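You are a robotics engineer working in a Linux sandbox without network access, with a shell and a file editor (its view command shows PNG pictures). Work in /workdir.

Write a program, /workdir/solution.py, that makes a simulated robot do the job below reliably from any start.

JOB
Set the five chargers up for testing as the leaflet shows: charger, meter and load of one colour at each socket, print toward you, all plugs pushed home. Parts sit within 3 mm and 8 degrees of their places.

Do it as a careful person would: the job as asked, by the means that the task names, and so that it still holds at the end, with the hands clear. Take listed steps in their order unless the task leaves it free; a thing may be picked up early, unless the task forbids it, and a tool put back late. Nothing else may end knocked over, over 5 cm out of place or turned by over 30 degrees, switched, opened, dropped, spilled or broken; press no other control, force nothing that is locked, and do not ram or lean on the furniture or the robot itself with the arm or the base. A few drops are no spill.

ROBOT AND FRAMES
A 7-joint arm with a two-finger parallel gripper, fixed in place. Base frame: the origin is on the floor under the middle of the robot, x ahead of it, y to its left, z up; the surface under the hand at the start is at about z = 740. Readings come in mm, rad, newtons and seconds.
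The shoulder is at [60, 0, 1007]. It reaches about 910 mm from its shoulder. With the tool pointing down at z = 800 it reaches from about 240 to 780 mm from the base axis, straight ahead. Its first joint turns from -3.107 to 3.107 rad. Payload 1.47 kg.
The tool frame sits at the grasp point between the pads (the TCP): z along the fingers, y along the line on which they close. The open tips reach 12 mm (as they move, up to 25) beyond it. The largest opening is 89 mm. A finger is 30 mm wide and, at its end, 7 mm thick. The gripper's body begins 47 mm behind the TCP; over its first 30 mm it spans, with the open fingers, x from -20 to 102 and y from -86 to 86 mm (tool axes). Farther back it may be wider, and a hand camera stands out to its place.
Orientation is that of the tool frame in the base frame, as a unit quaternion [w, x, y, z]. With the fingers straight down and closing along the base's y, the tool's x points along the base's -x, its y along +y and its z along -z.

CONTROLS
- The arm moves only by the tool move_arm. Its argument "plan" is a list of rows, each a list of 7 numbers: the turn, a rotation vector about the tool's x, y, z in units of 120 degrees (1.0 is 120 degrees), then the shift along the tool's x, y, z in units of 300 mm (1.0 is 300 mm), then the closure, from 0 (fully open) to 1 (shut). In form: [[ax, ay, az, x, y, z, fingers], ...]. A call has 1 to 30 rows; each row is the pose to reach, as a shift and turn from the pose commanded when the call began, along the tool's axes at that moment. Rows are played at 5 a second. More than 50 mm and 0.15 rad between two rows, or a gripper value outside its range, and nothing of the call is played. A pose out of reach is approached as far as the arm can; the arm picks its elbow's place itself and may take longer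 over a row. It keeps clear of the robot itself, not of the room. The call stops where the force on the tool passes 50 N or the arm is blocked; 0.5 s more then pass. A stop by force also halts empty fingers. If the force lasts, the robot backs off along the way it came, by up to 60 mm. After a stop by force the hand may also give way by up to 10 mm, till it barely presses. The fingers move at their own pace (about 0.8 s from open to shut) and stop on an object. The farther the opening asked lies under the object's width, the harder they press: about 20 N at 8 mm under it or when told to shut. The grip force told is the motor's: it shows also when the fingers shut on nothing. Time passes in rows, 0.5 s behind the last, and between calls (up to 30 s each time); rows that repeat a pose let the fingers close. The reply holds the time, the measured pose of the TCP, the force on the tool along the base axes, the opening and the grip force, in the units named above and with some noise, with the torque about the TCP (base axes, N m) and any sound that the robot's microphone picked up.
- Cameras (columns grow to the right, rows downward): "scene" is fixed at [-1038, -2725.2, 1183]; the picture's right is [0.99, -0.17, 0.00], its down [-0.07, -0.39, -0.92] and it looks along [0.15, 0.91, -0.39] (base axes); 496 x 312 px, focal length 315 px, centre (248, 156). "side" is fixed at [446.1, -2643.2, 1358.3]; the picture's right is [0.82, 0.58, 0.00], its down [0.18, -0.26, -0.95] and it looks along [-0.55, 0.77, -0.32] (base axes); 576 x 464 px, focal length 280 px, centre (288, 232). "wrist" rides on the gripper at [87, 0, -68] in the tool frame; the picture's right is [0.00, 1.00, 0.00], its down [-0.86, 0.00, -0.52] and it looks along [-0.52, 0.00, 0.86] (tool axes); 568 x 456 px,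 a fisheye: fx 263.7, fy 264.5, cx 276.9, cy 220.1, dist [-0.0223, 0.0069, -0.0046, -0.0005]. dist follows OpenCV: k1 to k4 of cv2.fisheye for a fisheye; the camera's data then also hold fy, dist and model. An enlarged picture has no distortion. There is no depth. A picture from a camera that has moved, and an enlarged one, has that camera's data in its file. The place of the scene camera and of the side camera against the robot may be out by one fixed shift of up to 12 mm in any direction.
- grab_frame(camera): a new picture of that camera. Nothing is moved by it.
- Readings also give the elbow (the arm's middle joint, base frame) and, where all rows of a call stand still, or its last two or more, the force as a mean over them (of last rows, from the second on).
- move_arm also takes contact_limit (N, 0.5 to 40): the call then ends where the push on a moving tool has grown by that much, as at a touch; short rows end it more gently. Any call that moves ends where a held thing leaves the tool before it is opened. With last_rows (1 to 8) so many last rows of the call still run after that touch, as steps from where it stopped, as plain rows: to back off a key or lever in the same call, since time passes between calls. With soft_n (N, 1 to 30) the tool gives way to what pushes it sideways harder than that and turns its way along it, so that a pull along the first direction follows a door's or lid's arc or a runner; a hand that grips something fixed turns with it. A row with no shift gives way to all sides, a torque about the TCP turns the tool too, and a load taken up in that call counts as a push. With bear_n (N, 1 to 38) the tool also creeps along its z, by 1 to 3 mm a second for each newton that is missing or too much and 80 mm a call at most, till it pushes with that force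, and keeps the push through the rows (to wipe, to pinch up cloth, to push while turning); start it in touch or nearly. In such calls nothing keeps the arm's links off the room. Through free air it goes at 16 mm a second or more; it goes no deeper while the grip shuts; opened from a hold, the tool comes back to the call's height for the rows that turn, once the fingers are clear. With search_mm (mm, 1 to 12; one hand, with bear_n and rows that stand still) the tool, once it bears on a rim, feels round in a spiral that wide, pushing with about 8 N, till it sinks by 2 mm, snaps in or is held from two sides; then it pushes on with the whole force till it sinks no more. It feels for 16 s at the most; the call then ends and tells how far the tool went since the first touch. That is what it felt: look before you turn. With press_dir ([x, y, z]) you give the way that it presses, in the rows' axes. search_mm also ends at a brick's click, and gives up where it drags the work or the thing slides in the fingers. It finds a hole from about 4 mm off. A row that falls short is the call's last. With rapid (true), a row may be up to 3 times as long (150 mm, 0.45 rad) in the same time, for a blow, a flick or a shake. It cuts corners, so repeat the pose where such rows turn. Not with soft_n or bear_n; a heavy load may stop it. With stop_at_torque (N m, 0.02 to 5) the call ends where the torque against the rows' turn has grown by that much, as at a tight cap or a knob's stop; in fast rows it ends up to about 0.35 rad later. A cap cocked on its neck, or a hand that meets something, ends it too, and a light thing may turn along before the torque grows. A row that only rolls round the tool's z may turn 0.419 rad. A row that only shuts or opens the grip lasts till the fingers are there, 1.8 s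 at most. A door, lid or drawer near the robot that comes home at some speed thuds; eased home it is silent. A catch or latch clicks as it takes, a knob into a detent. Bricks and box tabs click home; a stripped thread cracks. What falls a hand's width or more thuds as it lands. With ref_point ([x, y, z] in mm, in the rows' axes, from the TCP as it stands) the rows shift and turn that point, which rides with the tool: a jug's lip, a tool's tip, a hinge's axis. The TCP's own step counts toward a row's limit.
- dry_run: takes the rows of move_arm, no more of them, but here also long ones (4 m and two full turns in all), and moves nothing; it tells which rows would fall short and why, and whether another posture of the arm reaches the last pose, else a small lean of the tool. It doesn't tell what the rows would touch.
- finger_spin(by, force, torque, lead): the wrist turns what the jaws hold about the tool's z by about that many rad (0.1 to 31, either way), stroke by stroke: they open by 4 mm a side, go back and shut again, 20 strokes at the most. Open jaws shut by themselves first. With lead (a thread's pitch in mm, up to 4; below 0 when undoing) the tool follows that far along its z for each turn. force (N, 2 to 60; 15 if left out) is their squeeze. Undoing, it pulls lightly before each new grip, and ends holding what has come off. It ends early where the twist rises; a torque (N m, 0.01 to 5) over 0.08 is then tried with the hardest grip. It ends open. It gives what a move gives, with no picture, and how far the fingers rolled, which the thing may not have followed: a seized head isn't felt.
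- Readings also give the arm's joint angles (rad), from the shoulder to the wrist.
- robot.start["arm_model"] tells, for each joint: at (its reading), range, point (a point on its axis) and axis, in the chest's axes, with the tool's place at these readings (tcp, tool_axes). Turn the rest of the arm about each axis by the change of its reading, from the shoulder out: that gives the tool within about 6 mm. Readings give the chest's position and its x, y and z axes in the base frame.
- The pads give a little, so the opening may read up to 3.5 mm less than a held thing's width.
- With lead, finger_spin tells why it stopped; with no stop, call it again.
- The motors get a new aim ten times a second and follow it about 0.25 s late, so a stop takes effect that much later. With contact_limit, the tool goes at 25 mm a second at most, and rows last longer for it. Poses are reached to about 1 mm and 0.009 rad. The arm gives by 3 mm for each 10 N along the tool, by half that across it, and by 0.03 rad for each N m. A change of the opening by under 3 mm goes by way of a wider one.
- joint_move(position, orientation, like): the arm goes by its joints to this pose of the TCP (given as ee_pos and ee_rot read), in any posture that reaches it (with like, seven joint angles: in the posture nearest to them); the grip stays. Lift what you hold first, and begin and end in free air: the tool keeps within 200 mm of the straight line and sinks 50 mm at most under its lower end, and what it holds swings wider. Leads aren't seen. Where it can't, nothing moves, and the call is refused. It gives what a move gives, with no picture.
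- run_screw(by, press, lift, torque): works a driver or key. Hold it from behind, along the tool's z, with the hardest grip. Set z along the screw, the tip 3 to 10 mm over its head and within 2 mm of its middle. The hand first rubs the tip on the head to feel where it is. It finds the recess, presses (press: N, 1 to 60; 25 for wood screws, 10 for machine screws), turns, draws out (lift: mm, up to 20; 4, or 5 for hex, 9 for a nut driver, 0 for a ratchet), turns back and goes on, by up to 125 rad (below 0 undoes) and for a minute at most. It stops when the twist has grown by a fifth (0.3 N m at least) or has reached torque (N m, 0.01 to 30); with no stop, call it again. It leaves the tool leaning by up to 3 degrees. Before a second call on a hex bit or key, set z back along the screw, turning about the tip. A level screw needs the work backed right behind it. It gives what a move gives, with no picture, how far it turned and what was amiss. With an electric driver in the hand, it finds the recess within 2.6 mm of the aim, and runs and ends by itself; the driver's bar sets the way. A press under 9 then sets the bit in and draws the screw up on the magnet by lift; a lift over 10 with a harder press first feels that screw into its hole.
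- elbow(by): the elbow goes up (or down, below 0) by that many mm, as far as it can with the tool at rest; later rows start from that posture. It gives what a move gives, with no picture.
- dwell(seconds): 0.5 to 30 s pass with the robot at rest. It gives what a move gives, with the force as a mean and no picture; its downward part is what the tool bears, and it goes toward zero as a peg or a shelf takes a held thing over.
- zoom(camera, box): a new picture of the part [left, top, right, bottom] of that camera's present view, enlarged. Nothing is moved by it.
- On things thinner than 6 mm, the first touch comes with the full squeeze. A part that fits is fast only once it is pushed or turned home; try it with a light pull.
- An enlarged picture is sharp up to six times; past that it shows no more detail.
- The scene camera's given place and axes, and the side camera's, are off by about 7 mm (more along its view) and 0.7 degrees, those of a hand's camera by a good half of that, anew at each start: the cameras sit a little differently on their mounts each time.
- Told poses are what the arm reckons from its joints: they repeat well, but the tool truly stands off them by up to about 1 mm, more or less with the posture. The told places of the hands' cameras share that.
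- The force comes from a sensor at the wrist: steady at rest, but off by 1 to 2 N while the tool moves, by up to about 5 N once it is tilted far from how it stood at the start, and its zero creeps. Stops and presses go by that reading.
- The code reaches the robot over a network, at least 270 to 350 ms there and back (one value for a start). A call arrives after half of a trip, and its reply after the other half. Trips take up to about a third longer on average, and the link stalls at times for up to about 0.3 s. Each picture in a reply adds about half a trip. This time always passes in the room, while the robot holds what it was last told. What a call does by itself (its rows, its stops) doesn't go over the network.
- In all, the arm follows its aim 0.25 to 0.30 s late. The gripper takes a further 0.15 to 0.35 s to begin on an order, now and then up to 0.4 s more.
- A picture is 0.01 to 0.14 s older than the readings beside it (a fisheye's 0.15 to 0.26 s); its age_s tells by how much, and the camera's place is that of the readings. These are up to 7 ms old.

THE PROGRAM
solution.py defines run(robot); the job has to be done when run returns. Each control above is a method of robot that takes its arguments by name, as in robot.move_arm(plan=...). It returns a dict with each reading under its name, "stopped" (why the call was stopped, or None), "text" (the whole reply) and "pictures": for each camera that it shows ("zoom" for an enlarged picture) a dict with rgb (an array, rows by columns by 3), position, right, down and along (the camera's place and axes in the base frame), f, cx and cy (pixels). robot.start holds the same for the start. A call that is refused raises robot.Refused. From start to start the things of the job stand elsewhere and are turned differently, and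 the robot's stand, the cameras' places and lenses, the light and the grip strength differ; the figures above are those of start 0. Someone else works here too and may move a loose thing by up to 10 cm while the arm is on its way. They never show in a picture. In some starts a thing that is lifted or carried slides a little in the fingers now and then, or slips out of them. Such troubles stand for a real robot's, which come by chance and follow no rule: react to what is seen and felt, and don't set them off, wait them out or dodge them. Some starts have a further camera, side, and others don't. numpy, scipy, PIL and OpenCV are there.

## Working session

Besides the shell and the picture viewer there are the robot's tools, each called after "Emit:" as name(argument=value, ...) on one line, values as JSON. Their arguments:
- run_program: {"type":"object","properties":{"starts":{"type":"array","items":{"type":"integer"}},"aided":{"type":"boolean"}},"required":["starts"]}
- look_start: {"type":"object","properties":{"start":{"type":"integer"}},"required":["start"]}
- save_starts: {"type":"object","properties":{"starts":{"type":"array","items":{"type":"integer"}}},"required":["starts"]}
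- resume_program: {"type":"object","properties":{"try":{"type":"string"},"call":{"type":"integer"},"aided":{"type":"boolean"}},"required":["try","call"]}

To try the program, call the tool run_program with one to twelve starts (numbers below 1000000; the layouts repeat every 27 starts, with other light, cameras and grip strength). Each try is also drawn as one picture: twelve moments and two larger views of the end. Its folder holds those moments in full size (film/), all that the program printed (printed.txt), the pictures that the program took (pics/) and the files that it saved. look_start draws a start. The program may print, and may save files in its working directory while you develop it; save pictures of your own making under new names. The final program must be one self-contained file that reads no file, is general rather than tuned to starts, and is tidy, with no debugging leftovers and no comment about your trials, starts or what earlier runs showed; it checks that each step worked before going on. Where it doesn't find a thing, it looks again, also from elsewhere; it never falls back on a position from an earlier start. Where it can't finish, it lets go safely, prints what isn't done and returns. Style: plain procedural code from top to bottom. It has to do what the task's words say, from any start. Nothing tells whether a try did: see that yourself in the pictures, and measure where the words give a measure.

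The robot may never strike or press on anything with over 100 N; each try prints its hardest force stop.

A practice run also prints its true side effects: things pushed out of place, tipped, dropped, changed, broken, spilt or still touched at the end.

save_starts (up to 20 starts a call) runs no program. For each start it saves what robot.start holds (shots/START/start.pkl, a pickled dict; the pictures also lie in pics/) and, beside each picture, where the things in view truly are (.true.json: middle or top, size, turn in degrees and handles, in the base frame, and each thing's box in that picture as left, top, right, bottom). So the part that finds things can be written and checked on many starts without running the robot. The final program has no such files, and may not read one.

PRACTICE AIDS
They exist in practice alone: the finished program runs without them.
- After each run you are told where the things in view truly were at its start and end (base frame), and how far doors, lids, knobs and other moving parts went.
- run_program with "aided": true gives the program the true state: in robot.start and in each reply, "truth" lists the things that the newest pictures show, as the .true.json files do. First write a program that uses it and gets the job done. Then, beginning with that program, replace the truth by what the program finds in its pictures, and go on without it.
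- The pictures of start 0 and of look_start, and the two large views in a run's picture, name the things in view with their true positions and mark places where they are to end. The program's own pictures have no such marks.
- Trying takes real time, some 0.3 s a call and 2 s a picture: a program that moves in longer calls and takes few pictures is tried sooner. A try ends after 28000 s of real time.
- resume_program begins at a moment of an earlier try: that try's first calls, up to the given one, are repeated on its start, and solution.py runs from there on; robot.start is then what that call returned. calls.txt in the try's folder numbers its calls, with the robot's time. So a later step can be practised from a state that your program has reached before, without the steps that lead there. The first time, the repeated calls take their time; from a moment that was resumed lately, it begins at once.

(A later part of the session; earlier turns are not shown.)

```bash
cd /workdir && cat src/e_see.py src/f_find.py
```

```text
# ---------------------------------------------------------------- seeing the parts

HUES = {'red': (2, 16, 0.45), 'green': (135, 35, 0.3), 'blue': (210, 22, 0.35), 'yellow': (45, 11, 0.55)}


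def ramp(value, low, high):
    return np.clip((value - low) / (high - low), 0, 1)


def colour_maps(w, rgb):
    """For each colour, for the table and for 'dark', how well each pixel fits it, with the board taken as grey."""
    hue, saturation, value = cv2.split(cv2.cvtColor((rgb / w.grey).astype(np.float32), cv2.COLOR_RGB2HSV))

    def near(middle, spread):
        return ramp(-np.abs((hue - middle + 180) % 360 - 180), -spread - 6, -spread)

    maps = {name: near(middle, spread) * ramp(saturation, least - 0.07, least + 0.07) * ramp(value, 0.15, 0.3)
            for name, (middle, spread, least) in HUES.items()}
    creamy = near(37, 14) * ramp(saturation, 0.04, 0.07) * ramp(value, 0.6, 1.0)
    maps['white'] = ramp(-saturation, -0.21, -0.17) * np.maximum(ramp(value, 1.6, 2.0), creamy)
    maps['table'] = near(38, 8) * ramp(saturation, 0.18, 0.22) * ramp(-saturation, -0.48, -0.4)
    maps['dark'] = ramp(-value, -0.8, -0.55)
    return maps


def covered(view, shape, grow=0):
    """The pixels on which a set of boxes shows."""
    mask = np.zeros(view.rgb.shape[:2], np.uint8)
    edges = np.array([(a, b) for a in range(8) for b in range(a) if np.abs(SIGNS[a] - SIGNS[b]).sum() == 2])
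    for points in corners(shape).reshape(-1, 8, 3):
        ends = points[edges]
        points = (ends[:, :1] + np.linspace(0, 1, 9)[:, None] * (ends[:, 1:] - ends[:, :1])).reshape(-1, 3)
        points = points[(points - view.camera[:3, 3]) @ view.camera[:3, 2] > 15]
        if len(points) > 2:
            hull = cv2.convexHull(np.clip(project(view, points), -9000, 9000).astype(np.int32))
            cv2.fillConvexPoly(mask, hull, 1)
    return cv2.dilate(mask, np.ones((2 * grow + 1, 2 * grow + 1), np.uint8)) > 0


def evidence(w, view, part, near):
    """Small maps that tell how much each pixel speaks for a surface: lit or shaded paint or metal, or a screen."""
    scale = np.linalg.norm(near - view.camera[:3, 3]) / view.f[0] / 0.8
    small = SimpleNamespace(**vars(view))
    small.rgb = cv2.resize(view.rgb, None, fx=scale, fy=scale, interpolation=cv2.INTER_AREA)
    small.f, small.centre = view.f * scale, (view.centre + 0.5) * scale - 0.5
    maps = colour_maps(w, small.rgb)
    own = cv2.morphologyEx(cv2.medianBlur(maps[part.colour], 3), cv2.MORPH_CLOSE, np.ones((5, 5)))
    table = cv2.morphologyEx(maps['table'], cv2.MORPH_OPEN, np.ones((5, 5)))
    taken = np.any([covered(small, shape, 1) for shape in [hand_in(view), *loose_shapes(w, part)]], 0)
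    others = np.max([maps[name] for name in HUES if name != part.colour], 0)
    doubt = np.where(taken, 0.1, np.where(covered(small, placed(w.fixture, joined(STRIP, BLOCKS))), 0.3, 1))
    doubt, worth = doubt * (1 - 0.7 * others), np.where(taken, 0.25, 1)
    light = np.log(small.rgb.mean(2) + 20)
    ribbed = ramp(cv2.blur(np.abs(light - cv2.GaussianBlur(light, (0, 0), 1.5)), (5, 5)), 0.02, 0.06)
    foreign = np.max([maps['white'], ribbed, ~covered(small, placed(w.fixture, BOARD), 3)], 0) * (1 - table)
    lit = worth * own - 0.8 * doubt * (1 - own)
    shaded = worth * own - doubt * (1 - own) * (0.2 + 0.6 * table) if part.colour == 'white' else lit
    metal = 0.6 * worth * foreign * (1 - others) - doubt * (0.2 * (1 - foreign) + 0.5 * table)
    screen = 0.4 * worth * maps['dark'] - 0.5 * doubt * (1 - maps['dark'])
    layers = np.stack([shaded, lit, metal, metal, screen, screen]).astype(np.float32)
    small.layers = np.stack([cv2.GaussianBlur(layer, (0, 0), 1.6) for layer in layers])
    small.layers[:, [0, -1]] = small.layers[:, :, [0, -1]] = 0
    return small


def area_score(maps, model, poses):
    """How much area (square mm, a view) of fitting colour each pose of a model covers, less what doesn't fit."""
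    points = np.c_[model.patches[:, :3], np.ones(len(model.patches))].T.astype(np.float32)
    areas = model.patches[:, 3:6].T.astype(np.float32)
    upward = poses[:, 2, :3].astype(np.float32) @ unit(areas.T).T > 0.6
    layer, total = 2 * model.patches[:, 6].astype(np.int32) + upward, 0
    for view in maps:
        local = (inverse(view.camera) @ poses)[:, :3].astype(np.float32)
        x, y, z = np.swapaxes(local @ points, 0, 1)
        height, width = view.layers.shape[1:]
        column = np.clip(x / z * np.float32(view.f[0]) + np.float32(view.centre[0] + 0.5), 0, width - 1)
        row = np.clip(y / z * np.float32(view.f[1]) + np.float32(view.centre[1] + 0.5), 0, height - 1)
        seen = np.maximum(-(unit(local[:, None, :, 3]) @ local[:, :, :3])[:, 0] @ areas, 0)
        total = total + dot(seen, view.layers[layer, row.astype(np.int32), column.astype(np.int32)])
    return total / len(maps)


def climb(w, maps, model, poses, rounds, freedom=None):
    """Improve poses by random trials, each by itself, keeping the better ones; rounds are (keep, mm, rad)."""
    middle = pose([0, 0, model.height / 2])
    scores = area_score(maps, model, poses)
    for keep, reach, twist in rounds:
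        best = np.argsort(-scores)[:keep]
        poses, scores = poses[best], scores[best]
        for _ in range(4):
            steps = w.dice.normal(size=(len(poses), 10, 6)) * np.repeat([reach, twist], 3)
            steps *= w.dice.uniform(0.2, 1, steps.shape[:2] + (1,)) * (1 if freedom is None else freedom)
            trials = poses[:, None] @ middle @ nudge(steps.reshape(-1, 6)).reshape(-1, 10, 4, 4) @ inverse(middle)
            tried = area_score(maps, model, trials.reshape(-1, 4, 4)).reshape(-1, 10)
            rows, pick = np.arange(len(poses)), tried.argmax(1)
            better = tried[rows, pick] > scores
            poses[better], scores[better] = trials[rows, pick][better], tried[rows, pick][better]
    return poses[np.argsort(-scores)]


def find_edges(view, model, T, blockers, leeway):
    """Match a model's visible edges to the picture: points, their directions across, offsets (mm), strengths."""
    if not hasattr(view, 'tones'):
        view.tones = cv2.GaussianBlur(np.log(view.rgb + 20), (0, 0), 1.0)
    eye, lines = apply(inverse(T), view.camera[:3, 3]), model.lines
    ray = unit(lines[:, :3] - eye)
    across = np.cross(lines[:, 3:6], ray)
    front = np.stack([dot(ray, lines[:, 6:9]), dot(ray, lines[:, 9:12])]) < -0.02
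    keep = (front.any(0) | (lines[:, 13] != 0)) & (np.linalg.norm(across, axis=1) > 0.3)
    across, outward = unit(across), lines[:, 6:9] + lines[:, 9:12]
    side = np.where(lines[:, 13] != 0, lines[:, 13], np.sign(dot(across, outward)) * ~front.all(0))
    points = lines[:, :3] + (side * lines[:, 12])[:, None] * across
    keep &= ~hidden(eye, points + (lines[:, 13] == 0)[:, None] * outward * (lines[:, 12:13] + 0.05), model.opaque, 0.3)
    points, along, across = apply(T, points[keep]), lines[keep, 3:6] @ T[:3, :3].T, across[keep] @ T[:3, :3].T
    pixels = project(view, points)
    keep = ((pixels > 12) & (pixels < len(view.rgb) - 12)).all(1) & ~hidden(view.camera[:3, 3], points, blockers)
    points, along, across, pixels = points[keep], along[keep], across[keep], pixels[keep]
    if not len(points):
        return points, across, np.zeros(0), np.zeros(0)
    grain = 0.15
    offsets = grain * np.arange(-int(leeway / grain) - 2, int(leeway / grain) + 3)
    grid = (pixels[:, None, None] + offsets[:, None, None] * (project(view, points + across) - pixels)[:, None, None]
            + np.linspace(-1, 1, 5)[:, None] * (project(view, points + along) - pixels)[:, None, None])
    profile = sample(view.tones, np.clip(grid, 0, len(view.rgb) - 1)).mean(2)
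    slope = np.linalg.norm(profile[:, 2:] - profile[:, :-2], axis=2) / (2 * grain)
    before, here, after = slope[:, :-2], slope[:, 1:-1], slope[:, 2:]
    strength = np.where((here >= before) & (here > after), ramp(here, 0.08, 0.35), 0)
    pick = (strength * np.sqrt(here) * np.exp(-(offsets[2:-2] / leeway) ** 2 * 1.5)).argmax(1)
    at = np.arange(len(points)), pick
    bend = np.minimum(before[at] - 2 * here[at] + after[at], -1e-6)
    fine = np.clip(0.5 * (before[at] - after[at]) / bend, -0.5, 0.5)
    return points, across, offsets[2:-2][pick] + grain * fine, strength[at]


def fit_edges(views, model, T, room, leeways=(2.4, 1.6, 1.0, 0.6), stiffness=np.zeros(6)):
    """Refine a pose on the edges in the views. Returns it, with the number of edge samples found and expected."""
    first, middle = T, pose([0, 0, model.height / 2])
    close = point_gaps(T[:3, 3], room) < 110
    blockers = [joined(hand_in(view), (room[0][close], room[1][close])) for view in views]
    for leeway in leeways:
        found = [find_edges(view, model, T, shape, leeway) for view, shape in zip(views, blockers)]
        points, across, offsets, strength = map(np.concatenate, zip(*found))
        points, across = apply(inverse(T @ middle), points), across @ T[:3, :3]
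        J = np.hstack([across, np.cross(points, across) / 20])
        drift = inverse(first @ middle) @ T @ middle
        drift, step = np.r_[drift[:3, 3], 20 * rotation_vector(drift[:3, :3])], np.zeros(6)
        for spread in (leeway, leeway / 2, leeway / 3, leeway / 4):
            weights = strength / (1 + ((offsets - J @ step) / spread) ** 2) ** 2
            step = np.linalg.solve((J.T * weights) @ J + np.diag(stiffness + 0.05),
                                   (J.T * weights) @ offsets - stiffness * drift)
        T = T @ middle @ nudge([*step[:3], *step[3:] / 20]) @ inverse(middle)
    return T, (strength * ramp(-np.abs(offsets - J @ step), -0.55, -0.25)).sum(), len(offsets)


def half_turn(model, axis):
    middle = pose([0, 0, model.height / 2])
    return middle @ pose(rotation=turn(axis, 180)) @ inverse(middle)


def same_outline(model, A, B, reach=2.5):
    """Whether two poses put the body in the same place, whichever way its print faces."""
    a, b = corners(placed(A, model.body)), corners(placed(B, model.body))
    return np.linalg.norm(a[:, None] - b, axis=2).min(1).max() < reach


def recognise(w, views, part, near):
    """The best pose of a part near a point, but for the side of its print, and how well (0 to 1) its edges fit."""
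    model, room = KINDS[part.kind], obstacles(w, part)
    maps = [evidence(w, view, part, near) for view in views]
    resting = [turn(Z, heading) @ R for heading in range(0, 360, 15)
               for R in (np.eye(3), turn(X, 90), turn(X, -90), turn(Y, 90))]
    rotations = np.concatenate([np.tile(resting, (25, 1, 1)), Rotation.random(2400, w.dice).as_matrix()])
    centres = near + w.dice.normal(size=(len(rotations), 3)) * 11
    poses = pose(centres - rotations @ [0, 0, model.height / 2], rotations)
    guesses = []
    for T in climb(w, maps, model, poses, [(300, 6, 0.2), (200, 3, 0.15), (150, 2, 0.1), (120, 1, 0.05)]):
        if len(guesses) < 12 and not any(same_outline(model, T, other, 4) for other in guesses):
            guesses.append(T)

    def judged(T):
        T, found, expected = fit_edges(views, model, T, room, (3.0, 2.0, 1.2, 0.6))
        sunk = max(0, -clearance(T, model.body, room)[0] - 1.5)
        afloat = max(0, clearance(T, model.solid, room)[0] - 2.5)
        area = area_score(maps, model, T[None])[0]
        score = (found - 0.35 * expected) / len(views) + area / 25 - 3 * min(sunk, 10) - min(afloat, 10)
        return score, T, found / max(expected, 60) - 0.02 * min(sunk, 10)

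    flips = [half_turn(model, Y)] + [half_turn(model, axis) for axis in (X, Z) if part.kind == 'meter']
    ranked = sorted(map(judged, guesses), key=lambda entry: -entry[0])
    ranked += [judged(T @ flip) for _, T, _ in ranked[:3] for flip in flips]
    for attempt in range(14):
        _, T, fit = max(ranked, key=lambda entry: entry[0])
        if fit < 0.85:
            T = T @ flips[0] if fit < 0.6 and attempt % 3 == 1 else T
            ranked.append(judged(T @ nudge(w.dice.normal(size=6) * np.repeat([2.0, 0.06], 3) * w.dice.random())))
    return max(ranked, key=lambda entry: entry[0])[1:]


def showing(view, points, normals, blockers):
    """Which points of a surface a view shows."""
    eye, pixels = view.camera[:3, 3], project(view, points)
    inside = ((pixels > 3) & (pixels < np.array(view.rgb.shape[1::-1]) - 3)).all(1)
    return (inside & (dot(unit(eye - points), normals) > 0.2)
            & ~hidden(eye, points + 0.5 * normals, joined(hand_in(view), blockers)))


def paint_colour(w, views, part, T):
    """The colour that shows on a part's painted faces."""
    model, tones = KINDS[part.kind], []
    patches = model.patches[model.patches[:, 6] == PAINT]
    points, normals = apply(T, patches[:, :3]), unit(patches[:, 3:6]) @ T[:3, :3].T
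    for view in views:
        tones.append(sample(view.rgb, project(view, points))[showing(view, points, normals, obstacles(w, part))])
    maps = colour_maps(w, np.concatenate(tones + [np.zeros((1, 3))])[None])
    best = max(HUES, key=lambda name: maps[name].mean())
    return best if maps[best].mean() > 0.4 else 'white' if maps['white'].mean() > 0.15 else None


def ink(w, view, part, T):
    """What a view says of a part's -y face: above 0 where it shows the print, below 0 where it shows none."""
    model = KINDS[part.kind]
    x0, x1, z0, z1 = model.label
    xs, zs = np.meshgrid(np.arange(x0, x1, 0.4), np.arange(z0, z1, 0.4))
    points = apply(T, np.stack([xs.ravel(), np.full(xs.size, -model.body[1][0, 1]), zs.ravel()], 1))
    clear = showing(view, points, -T[:3, 1], obstacles(w, part))
    if clear.mean() < 0.7:
        return 0.0
    tones = np.log(sample(cv2.GaussianBlur(view.rgb, (0, 0), 0.7), project(view, points)) + 20)
    ground = ndimage.median_filter(tones.reshape(*xs.shape, 3), (1, 25, 1)).reshape(-1, 3)
    contrast = np.percentile(np.abs(tones - ground).max(1)[clear], 88)
    squareness = unit(points.mean(0) - view.camera[:3, 3]) @ T[:3, 1]
    return float(np.clip(1.5 * np.log(contrast / 0.085 + 1e-3), -1, 1) * ramp(squareness, 0.2, 0.55))


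def print_side(w, views, part, T):
    """How sure the views make it (1 is sure) that the print is on the -y face, or, below 0, on the other."""
    behind = T @ half_turn(KINDS[part.kind], Z)
    return sum(ink(w, view, part, T) - ink(w, view, part, behind) for view in views)

# ---------------------------------------------------------------- taking stock

WHOLE_BOARD = [(-50, y) for y in (360, 120, -120, -360)]
SURROUNDS = [(-170, 480), (60, 480), (-170, 200), (60, 0), (-170, -200), (60, -480), (-170, -480)]


def survey(w, middles, sides=(-70, 70)):
    """Wide pictures of the table around some points of the fixture's frame."""
    views = []
    for (x, y), side in itertools.product(middles, sides):
        point = apply(w.fixture, [x, y, 20])
        if any(visit(w, point, 310, bearing(w, point) + side * share, slant)
               for share, slant in ((1, 24), (0.5, 32), (0.3, 44))):
            views.append(wide_view(w))
    return views


def unobstructed(view, shapes=()):
    """Which pixels of a wide view show the scene, and neither the hand nor one of the shapes."""
    rows, columns = np.indices(view.rgb.shape[:2])
    mask = np.hypot(columns - view.centre[0], rows - view.centre[1]) < 0.98 * view.f[0]
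    for shape in shapes:
        mask &= ~covered(view, shape, 2)
    return (mask & ~covered(view, hand_in(view), 8)).astype(np.float32)


def over_table(w, view):
    """Which pixels of a wide view have the table behind them."""
    top = cv2.morphologyEx((view.maps['table'] > 0.5).astype(np.uint8), cv2.MORPH_OPEN, np.ones((5, 5)))
    board = covered(view, placed(w.fixture, BOARD), 3)
    labels = ndimage.label(top | board)[0]
    outline = np.argwhere(np.isin(labels, labels[board]))[:, ::-1].astype(np.int32)
    return cv2.fillConvexPoly(np.zeros_like(top), cv2.convexHull(outline), 1) if len(outline) else top


def board_grey(w, views):
    points = apply(w.fixture, list(itertools.product(range(-200, 100, 10), range(-380, 380, 10), [BOARD_TOP])))
    tones = []
    for view in views:
        pixels = project(view, points)
        tones.append(sample(view.rgb, pixels)[sample(unobstructed(view, [placed(w.fixture, STRIP)]), pixels) > 0.99])
    return np.median(np.concatenate(tones), 0)


def socket_colours(w, sightings):
    """Each colour's place along the strip, from the rings round the sockets."""
    fits = np.zeros((len(SOCKETS), len(COLOURS)))
    circle = turn(Z, np.arange(0, 360, 10.0)) @ X * RING_RADIUS
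    for view, rings in sightings:
        for index, _ in rings:
            tones = sample(view.rgb, project(view, apply(w.fixture, circle + [0, SOCKETS[index], STRIP_TOP])))
            maps = colour_maps(w, tones[None])
            fits[index] += [maps[colour].mean() for colour in COLOURS]
    return {COLOURS[c]: SOCKETS[s] for s, c in zip(*linear_sum_assignment(-fits))}


def find_leaflet(w, views):
    """The leaflet's boxes, from where its foot hides the table behind the board."""
    grain, best = 4.0, (0.0, None)
    xs, ys = np.arange(90, 260, grain), np.arange(-520, 520, grain)
    tables = [colour_maps(w, view.rgb)['table'] * unobstructed(view) for view in views]
    for angle in range(-20, 21, 2):
        frame = pose(rotation=turn(Z, angle))
        points = apply(frame, np.stack(np.broadcast_arrays(xs[:, None], ys, 0), -1).reshape(-1, 3))
        pixels = [project(view, apply(w.fixture, points)) for view in views]
        bare = np.max([sample(table, at) for table, at in zip(tables, pixels)], 0)
        bare = np.maximum(bare, point_gaps(points, BOARD)[:, 0] < 8).reshape(len(xs), len(ys))
        inside, around = [ndimage.uniform_filter(bare, size) * np.prod(size) for size in ((9, 105), (15, 113))]
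        score = (around - inside) / (15 * 113 - 9 * 105) - inside / (9 * 105)
        i, j = np.unravel_index(score.argmax(), score.shape)
        if score[i, j] > best[0]:
            best = (score[i, j], frame @ pose([xs[i] - 18 - LEAFLET_ROOM, ys[j], 0]))
    log('leaflet', round(float(best[0]), 2), best[1][:3, 3].round(), best[1][1, 0].round(2))
    return leaflet_shape(best[1], 210 + LEAFLET_ROOM) if best[0] > 0.25 else w.leaflet


def likeliest_place(w, views, colours, dismissed):
    """The point at which the wide views agree best on one of the colours, apart from what is known; or None."""
    axes = np.arange(-320, 260, 4.0), np.arange(-620, 620, 4.0), np.arange(6, 84, 8.0)
    if not hasattr(views[0], 'voxels'):
        points = apply(w.fixture, np.stack(np.meshgrid(*axes, indexing='ij'), -1).reshape(-1, 3))
        for view in views:
            view.voxels, view.maps = project(view, points).astype(np.float32), colour_maps(w, view.rgb)
            view.trust = ramp(-np.linalg.norm(points - view.camera[:3, 3], axis=1), -560, -380).astype(np.float32)
            view.maps['white'] *= cv2.erode(over_table(w, view), np.ones((5, 5)))
    known = [*loose_shapes(w), placed(w.fixture, w.leaflet)]
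    weights = np.array([view.trust * sample(unobstructed(view, known), view.voxels) for view in views])
    fixed, best = placed(w.fixture, joined(STRIP, w.leaflet)), (0.05, None)
    for colour in colours:
        votes = weights * [sample(cv2.dilate(view.maps[colour], np.ones((3, 3))), view.voxels) for view in views]
        votes = (votes.sum(0) - 0.8 * votes.max(0)) / np.maximum(weights.sum(0) - 0.4, 1)
        votes = ndimage.gaussian_filter(ramp(votes, 0.2, 1).reshape([len(a) for a in axes]), (1.5, 1.5, 0.7))
        cells = np.nonzero(votes > 0.02)
        points, votes = apply(w.fixture, np.column_stack([a[c] for a, c in zip(axes, cells)])), votes[cells]
        votes *= point_gaps(points, fixed).min(1) > 9
        for place in dismissed:
            votes *= np.linalg.norm(points - place, axis=1) > 32
        if len(votes) and votes.max() > best[0]:
            near = np.linalg.norm(points - points[votes.argmax()], axis=1) < 26
            best = (votes.max(), np.average(points[near], 0, votes[near] ** 2))
    return best[1]


def look_around(w, point, views, count, part=None):
    """Add close pictures of a place from directions that are far apart and little hidden."""
    room, ahead = obstacles(w, part), bearing(w, point)
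    probes = point + 9 * SIGNS
    probes = probes[point_gaps(probes, room).min(1) > 0]
    options = [(ahead + side, slant) for side in range(-180, 180, 30) for slant in (15, 42)]

    def merit(option):
        eye = (looking_pose(point, 220, *option) @ MOUNT)[:3, 3]
        spread = [np.linalg.norm(unit(eye - point) - unit(view.camera[:3, 3] - point)) for view in views]
        blocked = hidden(eye, probes, room).mean() if len(probes) else 0
        return min(spread + [0.9]) - blocked + option[1] / 200 - abs(option[0] - ahead) / 700

    while len(views) < count and options:
        option = max(options, key=merit)
        options.remove(option)
        if any(visit(w, point, distance, *option) for distance in (220, 290)):
            views.append(close_view(w, point, 62))


def middle_of(part, T=None):
    return apply(part.pose if T is None else T, [0, 0, KINDS[part.kind].height / 2])


def turned_to_print(w, views, part, T):
    """The pose with the print on its -y face, after further looks at the faces if need be; or None."""
    sureness = print_side(w, views, part, T)
    for slant, side, face in itertools.product((52, 38), (0, 30, -30), (1, -1)):
        if abs(sureness) > 0.85:
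            break
        heading = np.degrees(np.arctan2(face * T[1, 1], face * T[0, 1])) + side
        if face * T[2, 1] < 0.3 and visit(w, middle_of(part, T), 220, heading, slant):
            sureness += print_side(w, [close_view(w, middle_of(part, T), 50)], part, T)
    if abs(sureness) < 0.3:
        return None
    return T if sureness > 0 else T @ half_turn(KINDS[part.kind], Z)


def identify(w, point, views):
    """The missing part that the views show at a point, as (fit, part, pose); or None."""
    probes = point + np.concatenate([4 * SIGNS, 10 * SIGNS, 10 * SIGNS - 12 * Z])
    maps = colour_maps(w, np.array([sample(view.rgb, project(view, probes)) for view in views]))
    seen, best = {colour: maps[colour].mean() / (3 if colour == 'white' else 1) for colour in COLOURS}, None
    for part in sorted(missing_parts(w), key=lambda part: -seen[part.colour]):
        if seen[part.colour] > 0.2 * max(seen.values()) and (best is None or best[0] < 0.7):
            T, fit = recognise(w, views, part, point)
            twin = w.parts.get((part.kind, paint_colour(w, views, part, T)))
            if twin and twin.pose is None and (best is None or fit > best[0]):
                best = (fit, twin, T)
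    return best


def missing_parts(w):
    return [part for part in w.parts.values() if part.pose is None]


def examine(w, point):
    """Look closely at a place and note the missing part that is there. Tells whether there was one."""
    views = []
    for count, enough in ((3, 0.68), (5, 0.6)):
        look_around(w, point, views, count)
        found = identify(w, point, views) if len(views) > 1 else None
        if found and found[0] > enough:
            fit, part, T = found
            part.pose = turned_to_print(w, views, part, T)
            log('found', part.colour, part.kind, round(fit, 2), len(views), describe(w, part))
            return part.pose is not None
    log('nothing at', apply(inverse(w.fixture), point).round(), found and (found[0], found[1].colour, found[1].kind))
    return False


def describe(w, part):
    if part.pose is None:
        return None
    T = inverse(w.fixture) @ part.pose
    return middle_of(part, T).round().tolist(), 'z', T[:3, 2].round(2).tolist(), 'print', (-T[:3, 1]).round(2).tolist()


def take_stock(w, views):
    """Find the missing parts that some wide views show."""
    dismissed = []
    while views and missing_parts(w) and len(dismissed) < 4:
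        colours = {part.colour for part in missing_parts(w)}
        point = likeliest_place(w, views, sorted(colours - {'white'}), dismissed)
        if point is None and any(part.colour == 'white' or part.kind == 'load' for part in missing_parts(w)):
            point = likeliest_place(w, views, ['white'], dismissed)
        if point is None:
            return
        if not examine(w, point):
            dismissed.append(point)
```

```bash
cd /workdir && ls runs | tail -30; cat lay.py; cat tr.py; cat solution.py; nproc; free -m
```

```text
007_start0
008_start0
009_start0
010_start5
011_start5
012_start0
012_start22
012_start6
012_start8
013_start0
013_start6
014_start0
014_start5
015_start0
016_start0
016_start12
016_start21
016_start6
017_start21
018_start0
018_start12
018_start21
019_start21
020_start21
021_start21
022_start21
023_start21
024_start21
025_start21
026_start21
import sys,re,pickle,ast; sys.path.insert(0,'/workdir')
import numpy as np
import sol
def layout(run):
    w=pickle.load(open(f'/workdir/runs/{run}/w.pkl','rb'))
    for p in w.parts.values(): p.pose=None; p.done=False; p.moves=p.failures=0; p.last_seen=None
    for l in open(f'/workdir/runs/{run}/log.txt'):
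        m=re.match(r'found (\w+) (\w+) \S+ \d (\(.*\))',l)
        if m and w.parts[m.group(2),m.group(1)].pose is None:
            mid,_,z,_,pr=ast.literal_eval(m.group(3)); z=sol.unit(np.array(z)); y=-np.array(pr); y=sol.unit(y-z*(y@z))
            R=np.column_stack([np.cross(y,z),y,z])
            w.parts[m.group(2),m.group(1)].pose=w.fixture@sol.pose(np.array(mid)-z*sol.KINDS[m.group(2)].height/2,R)
    w.held=None; w.closure=0.0; w.plan=None; w.setbacks=w.stalls=w.inspections=0; w.retreat=None
    return w
import sys,re
def short(l):
    l=l.rstrip().replace("stopped in row","STOP").replace(": the force on the tool changed by as much as was asked","").replace("move_arm","mv").replace("joint_move","JM").replace("'","").replace(', ',',').replace('.0,',',').replace('.0]',']').replace('.0)',')')
    return re.sub(r'; the comm\w*.*|; the c?o?m?m?$','',l)[:int(sys.argv[4]) if len(sys.argv)>4 else 230]
L=open(f'/workdir/runs/{sys.argv[1]}/trace.txt').read().splitlines()
L=[l for l in L if 'grab_frame' not in l and ' zoom ' not in l and ' dwell ' not in l]
a,b=int(sys.argv[2]),int(sys.argv[3]); on=False
for l in L:
    m=re.match(r'(\d+) ',l)
    if m: on=a<=int(m.group(1))<=b
    if on: print(short(l))
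import sys; sys.path.insert(0,'/workdir')
from exp_head import *
def run(robot):
    w,p,goal=setup(robot,'meter',0,24)
    tool=w.tool.copy()
    for way in (w.fixture[:3,0],w.fixture[:3,1]):
        for d in (0.7,1.4,2.1,2.8,3.5,4.5,6):
            move(w,shifted(w.tool,way*0.7*(1+(d>4))),pace=1.0,rest=3); show(f' side {d}')
            if 'pop' in heard(): break
        for h in (0,2.5,5,7,8.5,9.5,11):
            for _ in range(2): move(w,raised(tool,h),pace=2.0)
            show(f'at {h}')
            if 'snap' in heard(): break
            if h: move(w,raised(w.tool,2-height_over(w,goal)),pace=1.0,contact_limit=5.0)
            bear(5.5)
            s='snap' in heard(); bear(1)
            if s: break
2
               total        used        free      shared  buff/cache   available
Mem:            3984         318        3712          13         155        3666
Swap:              0           0           0
```

```bash
cd /workdir && for r in 020 021 022 023 024 025 026; do echo "== $r"; ls runs/${r}_start21 | tr '\n' ' '; echo; cat runs/${r}_start21/printed.txt | cut -c1-170 | head -60; done
```

```text
== 020
calls.txt film film.png log.txt printed.txt solution.py trace.txt 
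real 0 cpu 0 MB 93
Traceback (most recent call last):
  File "solution.py", line 25, in run
    dev.harness(robot,main,setbacks=99,watch=lambda w,name:name=='move_arm')
    ~~~~~~~~~~~^^^^^^^^^^^^^^^^^^^^^^^^^^^^^^^^^^^^^^^^^^^^^^^^^^^^^^^^^^^^^
  File "/workdir/dev.py", line 53, in harness
    try: (main or sol.run)(proxy)
         ~~~~~~~~~~~~~~~~~^^^^^^^
  File "solution.py", line 5, in main
    w=pickle.load(open('/workdir/runs/019_start21/w.pkl','rb')); w.robot=robot
                  ~~~~^^^^^^^^^^^^^^^^^^^^^^^^^^^^^^^^^^^^^^^^
FileNotFoundError: [Errno 2] No such file or directory: '/workdir/runs/019_start21/w.pkl'
== 021
calls.txt film film.png log.txt pics printed.txt solution.py trace.txt 
touch 0.8999999999999773 [ 0.  -0.4  1.2] 
done True
grip [0.  0.  0.3]  33
pull 2.0 False [-0.4  0.  -0.6] 5.9 
real 69 cpu 1 MB 113
== 022
calls.txt film film.png log.txt pics printed.txt solution.py trace.txt 
touch [ 0.1 -0.5  0.9] [ 0.1 -0.5  1. ] [0.04 0.04 0.  ] 
 bear 3 1.0 [ 0.5 -1.  -0.5] [-0.8 -1.   2.5] [-0.09 -0.03  0.  ] : snap, pop
stops so far: 1, t
 bear 1 1.0 [ 0.3 -1.1  0.8] [ 0.  -0.3  2.3] [-0.04  0.04 -0.01] 
pull 2.0 False [-0.5 -0.6 -0.5] 4.4 
pulled [ 0.5 -1.1  5.2] [-0.5 -0.6 -0.5] [ 0.02 -0.01  0.  ] 
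[('white wall charger', [453.0, 471.0, 804.0]), ('white usb meter', [453.0, 471.0, 862.0]), ('white test load', [453.0, 470.0, 906.0])]
touch [ 0.1 -1.1  1. ] [-0.2 -0.4  0.9] [ 0.05 -0.02  0.  ] 
 bear 3 1.5 [ 0.1 -0.9  0.9] [-0.3 -0.9  2.7] [0.06 0.01 0.  ] 
 bear 4.5 1.5 [ 0.5 -1.1 -0.6] [-0.3 -1.2  4.1] [ 0.03  0.07 -0.01] 
 bear 6 1.5 [ 0.5 -1.2 -0.6] [-0.6 -0.7  5.3] [ 0.04  0.06 -0.01] 
 bear 8 1.5 [ 0.6 -1.2 -0.7] [-0.9 -1.   8. ] [-0.04  0.11 -0.01] 
 bear 10 1.5 [ 0.6 -1.2 -0.7] [-1.1 -1.2  9.2] [-0.03  0.1   0.  ] 
 bear 1 1.5 [ 0.9 -1.7 -0.4] [-0.3 -0.9  0.8] [0.01 0.06 0.  ] 
pull 2.0 True [-0.4 -0.2  0.9] 1.4 
pull 3.5 False [ 0.1  0.2 -0.2] 6.4 
pulled [ 0.7 -1.7  7.3] [ 0.1  0.2 -0.2] [-0.02  0.01 -0.01] 
[('white wall charger', [453.0, 471.0, 804.0]), ('white usb meter', [453.0, 470.0, 864.0]), ('white test load', [452.0, 469.0, 908.0])]
touch [ 0.7 -1.9  0.9] [ 0.1 -0.4  0.6] [0.07 0.   0.  ] 
 bear 3 1.0 [ 0.7 -1.8  0.5] [-0.3 -1.   2.7] [ 0.06  0.03 -0.01] 
 bear 4.5 1.0 [ 0.6 -1.9 -0.5] [-0.2 -0.2  5. ] [0.04 0.07 0.  ] 
 bear 6 1.0 [ 0.7 -1.9 -0.5] [-0.6  0.2  5.3] [-0.01  0.01  0.  ] 
 bear 8 1.0 [ 0.5 -1.8 -0.6] [-0.7 -0.1  7.1] [0.   0.03 0.  ] 
 bear 10 1.0 [ 0.5 -1.8 -0.6] [ 0.2 -0.9  9.7] [-0.02  0.07  0.  ] 
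 bear 1 1.0 [ 0.7 -2.7 -0.1] [-0.4  0.2  0.3] [ 0.09 -0.12  0.  ] 
pull 2.0 False [-0.2 -0.2 -0.7] 5.4 
pulled [ 0.7 -2.6  5.3] [-0.2 -0.2 -0.7] [ 0.05 -0.03  0.  ] 
[('white wall charger', [453.0, 471.0, 803.0]), ('white usb meter', [453.0, 470.0, 862.0]), ('white test load', [452.0, 469.0, 906.0])]
real 109 cpu 1 MB 111
== 023
calls.txt film film.png pics printed.txt solution.py 
[{'name': 'white usb meter', 'centre': [453.0, 471.0, 856.0], 'size': [24.0, 14.0, 60.0], 'yaw': -45.0, 'tilt': 0, 'foot_top_z': [826.0, 886.0]}]
pull 2.0 True [0.1 0.1 0. ] [0.4 0.3 0.8] [0.11 0.   0.  ] 
pull 3.5 True [ 0.1  0.  -0. ] [ 0.2  0.5 -0.6] [ 0.09 -0.01  0.  ] 
pull 5.0 True [ 0.1  0.1 -0. ] [-0.1 -0.4 -1.1] [0.08 0.01 0.  ] 
pull 7.0 True [0.1 0.1 0.1] [ 0.1 -0.1 -1.6] [0.02 0.02 0.  ] 
pull 10.0 False [ 0.1 -0.9 11.8] [ 0.1  0.  -0.1] [0.   0.01 0.  ] : pop
[('wall charger', [453.0, 470.0, 804.0], 0), ('usb meter', [452.0, 470.0, 868.0], 0), ('test load', [540.0, 95.0, 772.0], 0)]
touch [-0.2  0.5  1.1] [ 0.3 -0.1  1. ] [0.   0.05 0.  ] 
 bear 3 1.0 [-0.1  0.7  0.9] [-0.1 -0.5  2.9] [-0.01  0.05 -0.01] 
 bear 4.5 1.0 [ 0.4  0.2 -0.2] [-0.7 -1.5  3.4] [-0.08  0.08 -0.01] : snap
 bear 1 1.0 [ 0.4 -0.1 -0.2] [ 0.3 -0.1  0.4] [0.02 0.02 0.  ] 
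pull 2.0 True [ 0.3 -0.1 -0.2] [ 0.2 -0.4 -0.5] [0.05 0.04 0.  ] 
pull 4.0 True [ 0.4 -0.1 -0.2] [-0.1 -0.2 -0.7] [ 0.01  0.   -0.01] 
Traceback (most recent call last):
  File "solution.py", line 8, in run
    reach(w,raised(goal@inverse(w.grip),14),0.4); seat();
    ~~~~~^^^^^^^^^^^^^^^^^^^^^^^^^^^^^^^^^^^^^^^
  File "/workdir/sol.py", line 420, in reach
    raise Trouble(f'a move was stopped: {stopped}')
sol.Trouble: a move was stopped: stopped in row 1: the force on the tool changed by as much as was asked; the commanded pose now lies on the row's line, as far along as t
== 024
calls.txt film film.png printed.txt solution.py 
touch [ 0.1 -0.4  0.8] [ 0.1 -0.6  1.4] [0.05 0.05 0.  ] 
 bear 3 1.0 [ 0.3 -1.  -0.5] [-0.7 -1.   2.7] [-0.07 -0.02  0.  ] : snap, pop
 bear 1 1.0 [ 0.2 -1.1  0.7] [-0.3 -1.3  2.8] [-0.16  0.06 -0.01] 
lifted [-0.4  0.  11.5] [-0.3  0.  -0.4] [ 0.01 -0.05  0.  ] 
in hand touch [-0.6  0.5  9.4] [ 0.1 -0.5  0.8] [0.07 0.01 0.  ] 
tip touch [-0.   0.4 -2.3] [ 0.  -0.4  0.3] [ 0.06 -0.01  0.  ] 
 bear 3 1.0 [  0.    0.6 -14.1] [-0.3 -0.7  0.5] [ 0.1  -0.04  0.  ] 
 bear 4.5 1.0 [  0.1   0.4 -30.9] [-0.2 -0.5  0.2] [ 0.07 -0.04  0.  ] 
 bear 6 1.0 [  0.3  -0.2 -51.9] [-0.5 -0.1  0.2] [ 0.02 -0.09 -0.01] 
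 bear 8 1.0 [  0.2  -0.1 -76.2] [-0.1 -0.1  0.1] [ 0.01 -0.02  0.  ] 
up [  0.1  -0.  -60.4] [-0.1 -0.4 -0.1] [ 0.06 -0.02  0.  ] 
regrasp [-0.5  0.2 -0.4] [-0.3 -0.3  0.1] [ 0.05 -0.05  0.  ] 
Traceback (most recent call last):
  File "solution.py", line 19, in run
    tip_seat(); pulls((3.5,))
                ~~~~~^^^^^^^^
  File "/workdir/exp_head.py", line 20, in pulls
    s=move(w,raised(w.tool,limit*0.9+3),pace=0.7,contact_limit=limit); show(f'pull {limit} {bool(s)}')
  File "/workdir/sol.py", line 410, in move
    raise Trouble(f'the {name(w.held)} slipped out of the fingers')
sol.Trouble: the white load slipped out of the fingers
== 025
calls.txt film film.png printed.txt solution.py 
touch [ 0.1 -0.4  0.8] [ 0.1 -0.6  1.4] [0.05 0.05 0.  ] 
 bear 3 1.0 [ 0.3 -1.  -0.5] [-0.7 -1.   2.7] [-0.07 -0.02  0.  ] : snap, pop
 bear 1 1.0 [ 0.2 -1.1  0.7] [-0.3 -1.3  2.8] [-0.16  0.06 -0.01] 
lifted [ 0.3 -1.   9.5] [ 0.4  0.1 -0.5] [-0.01  0.06  0.  ] 
in hand touch [ 0.4 -1.1  7.5] [ 0.2 -0.8 -0.2] [ 0.01  0.05 -0.01] 
in hand touch [ 0.5 -0.4  9.2] [-0.2 -0.4 -0.1] [ 0.03 -0.01 -0.01] 
in hand touch [-0.7  0.   9.4] [-0.3 -0.3  0.6] [ 0.04 -0.03  0.  ] 
in hand touch [0.6 1.2 9.7] [0.2 0.3 0.4] [-0.01  0.    0.  ] 
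in hand touch [ 0.4 -1.   7.9] [-0.1 -0.6 -0.2] [ 0.07  0.06 -0.01] 
in hand touch [0.7 0.8 9.6] [-0.2  0.   0.3] [-0.04 -0.02  0.  ] 
in hand touch [-0.1 -1.1  8.1] [-0.3 -0.6  0.2] [-0.06 -0.03  0.  ] 
in hand touch [ 0.5 -0.8  7.8] [-0.4 -0.1 -0.1] [-0.01  0.04  0.  ] 
in hand touch [-0.2  0.8  9.6] [-0.1 -0.2  0.7] [ 0.05 -0.01  0.  ] 
tip touch [-0.6  0.2 -2.5] [ 0.2 -0.3  0.4] [0.05 0.03 0.  ] 
 bear 3 1.0 [ -0.4   0.1 -11.8] [ 0.5 -0.2  0.4] [0.03 0.07 0.  ] 
 bear 4.5 1.0 [ -0.5  -0.5 -26.8] [0.2 0.4 0.3] [-0.05  0.03 -0.01] 
 bear 6 1.0 [ -0.5  -0.4 -47.3] [ 0.1 -0.3  0.7] [0.05 0.02 0.  ] 
 bear 8 1.0 [ -0.6  -0.3 -69.2] [ 0.1 -0.5  0.4] [0.07 0.02 0.  ] 
up [ -0.5   0.  -53.9] [-0.2 -0.1  0.1] [ 0.01 -0.02 -0.01] 
regrasp [-0.3 -0.4  0. ] [ 0.  -0.3  0.5] [ 0.05  0.   -0.01] 
Traceback (most recent call last):
  File "solution.py", line 23, in run
    tip_seat(); pulls((3.5,))
                ~~~~~^^^^^^^^
  File "/workdir/exp_head.py", line 20, in pulls
    s=move(w,raised(w.tool,limit*0.9+3),pace=0.7,contact_limit=limit); show(f'pull {limit} {bool(s)}')
  File "/workdir/sol.py", line 410, in move
    raise Trouble(f'the {name(w.held)} slipped out of the fingers')
sol.Trouble: the white load slipped out of the fingers
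== 026
calls.txt film film.png printed.txt solution.py 
 side 0.7 [ 0.   0.1 -0. ] [0.8 1.  2.3] [ 0.15 -0.02  0.  ] 
 side 1.4 [ 0.1  0.2 -0. ] [0.6 0.6 2.3] [0.15 0.02 0.  ] 
 side 2.1 [ 0.4  0.5 -0. ] [-1.8 -1.5  3.7] [0.06 0.06 0.  ] 
 side 2.8 [ 0.4  0.6 -0. ] [-2.1 -2.2  4. ] [0.04 0.13 0.  ] 
 side 3.5 [ 0.4  0.9 -0. ] [-3.  -3.5  5.2] [-0.03  0.11  0.  ] 
 side 4.5 [ 0.5  1.1 -0. ] [-3.8 -3.5  5.9] [-0.06  0.2  -0.01] 
 side 6 [ 0.3  1.5 -0.1] [-4.7 -5.5  6.2] [-0.18  0.33 -0.01] 
at 0 [ 0.4  0.5 -0.1] [-1.8 -2.9  5. ] [-0.25  0.22  0.  ] 
 bear 5.5 1.0 [ 0.5 -0.2  0. ] [-0.5 -1.4  5.3] [-0.15  0.14  0.01] 
 bear 1 1.0 [ 0.6 -0.4  0.1] [ 0.1 -1.7  0.1] [-0.3   0.12  0.01] 
at 2.5 [-0.5  2.2  8.3] [-0.1 -1.4  3.3] [-0.01  0.01 -0.01] : pop
 bear 5.5 1.0 [0.2 0.4 0.1] [-0.7 -1.   5.2] [-0.1   0.01 -0.01] 
 bear 1 1.0 [ 0.5 -0.2  0. ] [0.2 0.  1.5] [-0.01 -0.04  0.  ] 
at 5 [ 0.1 -0.4  4. ] [0.9 0.1 0. ] [0.03 0.04 0.  ] 
 bear 5.5 1.0 [-0.2  0.7 -0.3] [ 0.3 -0.1  5.3] [0.05 0.02 0.  ] : snap
 bear 1 1.0 [-0.2  0.5 -0.3] [0.2 0.1 0.4] [ 0.05 -0.05  0.  ] 
 side 0.7 [-0.3  0.4 -0.3] [ 2.2 -0.6  0.1] [ 0.07 -0.08  0.  ] 
 side 1.4 [-0.5  0.5 -0.3] [ 2.2 -1.7  0.3] [ 0.02 -0.1   0.01] 
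 side 2.1 [-0.5  0.5 -0.3] [ 2.3 -1.6  0.6] [ 0.   -0.08  0.  ] 
 side 2.8 [-0.3  0.3 -0.2] [ 3.3 -2.   0.3] [ 0.01 -0.12  0.01] 
 side 3.5 [-0.4  0.5 -0.1] [ 2.9 -2.6  1.1] [-0.12 -0.15  0.02] 
 side 4.5 [-0.7  0.5 -0.1] [ 4.2 -3.3  0.6] [-0.08 -0.19  0.04] 
 side 6 [-1.2  0.3 -0.1] [ 4.6 -4.5  0.8] [-0.12 -0.27  0.05] 
at 0 [-0.5  0.2  0.2] [ 3.5 -1.7  0. ] [-0.27 -0.54 -0.04] 
 bear 5.5 1.0 [0.6 0.7 0.1] [ 2.2 -0.8  4.5] [-0.17 -0.49 -0.03] 
 bear 1 1.0 [0.9 1.1 0.1] [-0.2 -0.1  1. ] [-0.03 -0.32 -0.01] 
at 2.5 [-0.3 -0.   0.4] [ 4.4  2.4 -6.1] [ 0.3  -0.39 -0.03] 
 bear 5.5 1.0 [-0.6 -0.1  0.3] [ 0.1 -0.8  4.7] [ 0.02 -0.02  0.01] : snap
 bear 1 1.0 [-0.5 -0.2  0.3] [ 0.3 -0.1  1.1] [ 0.09 -0.01  0.  ] 
```

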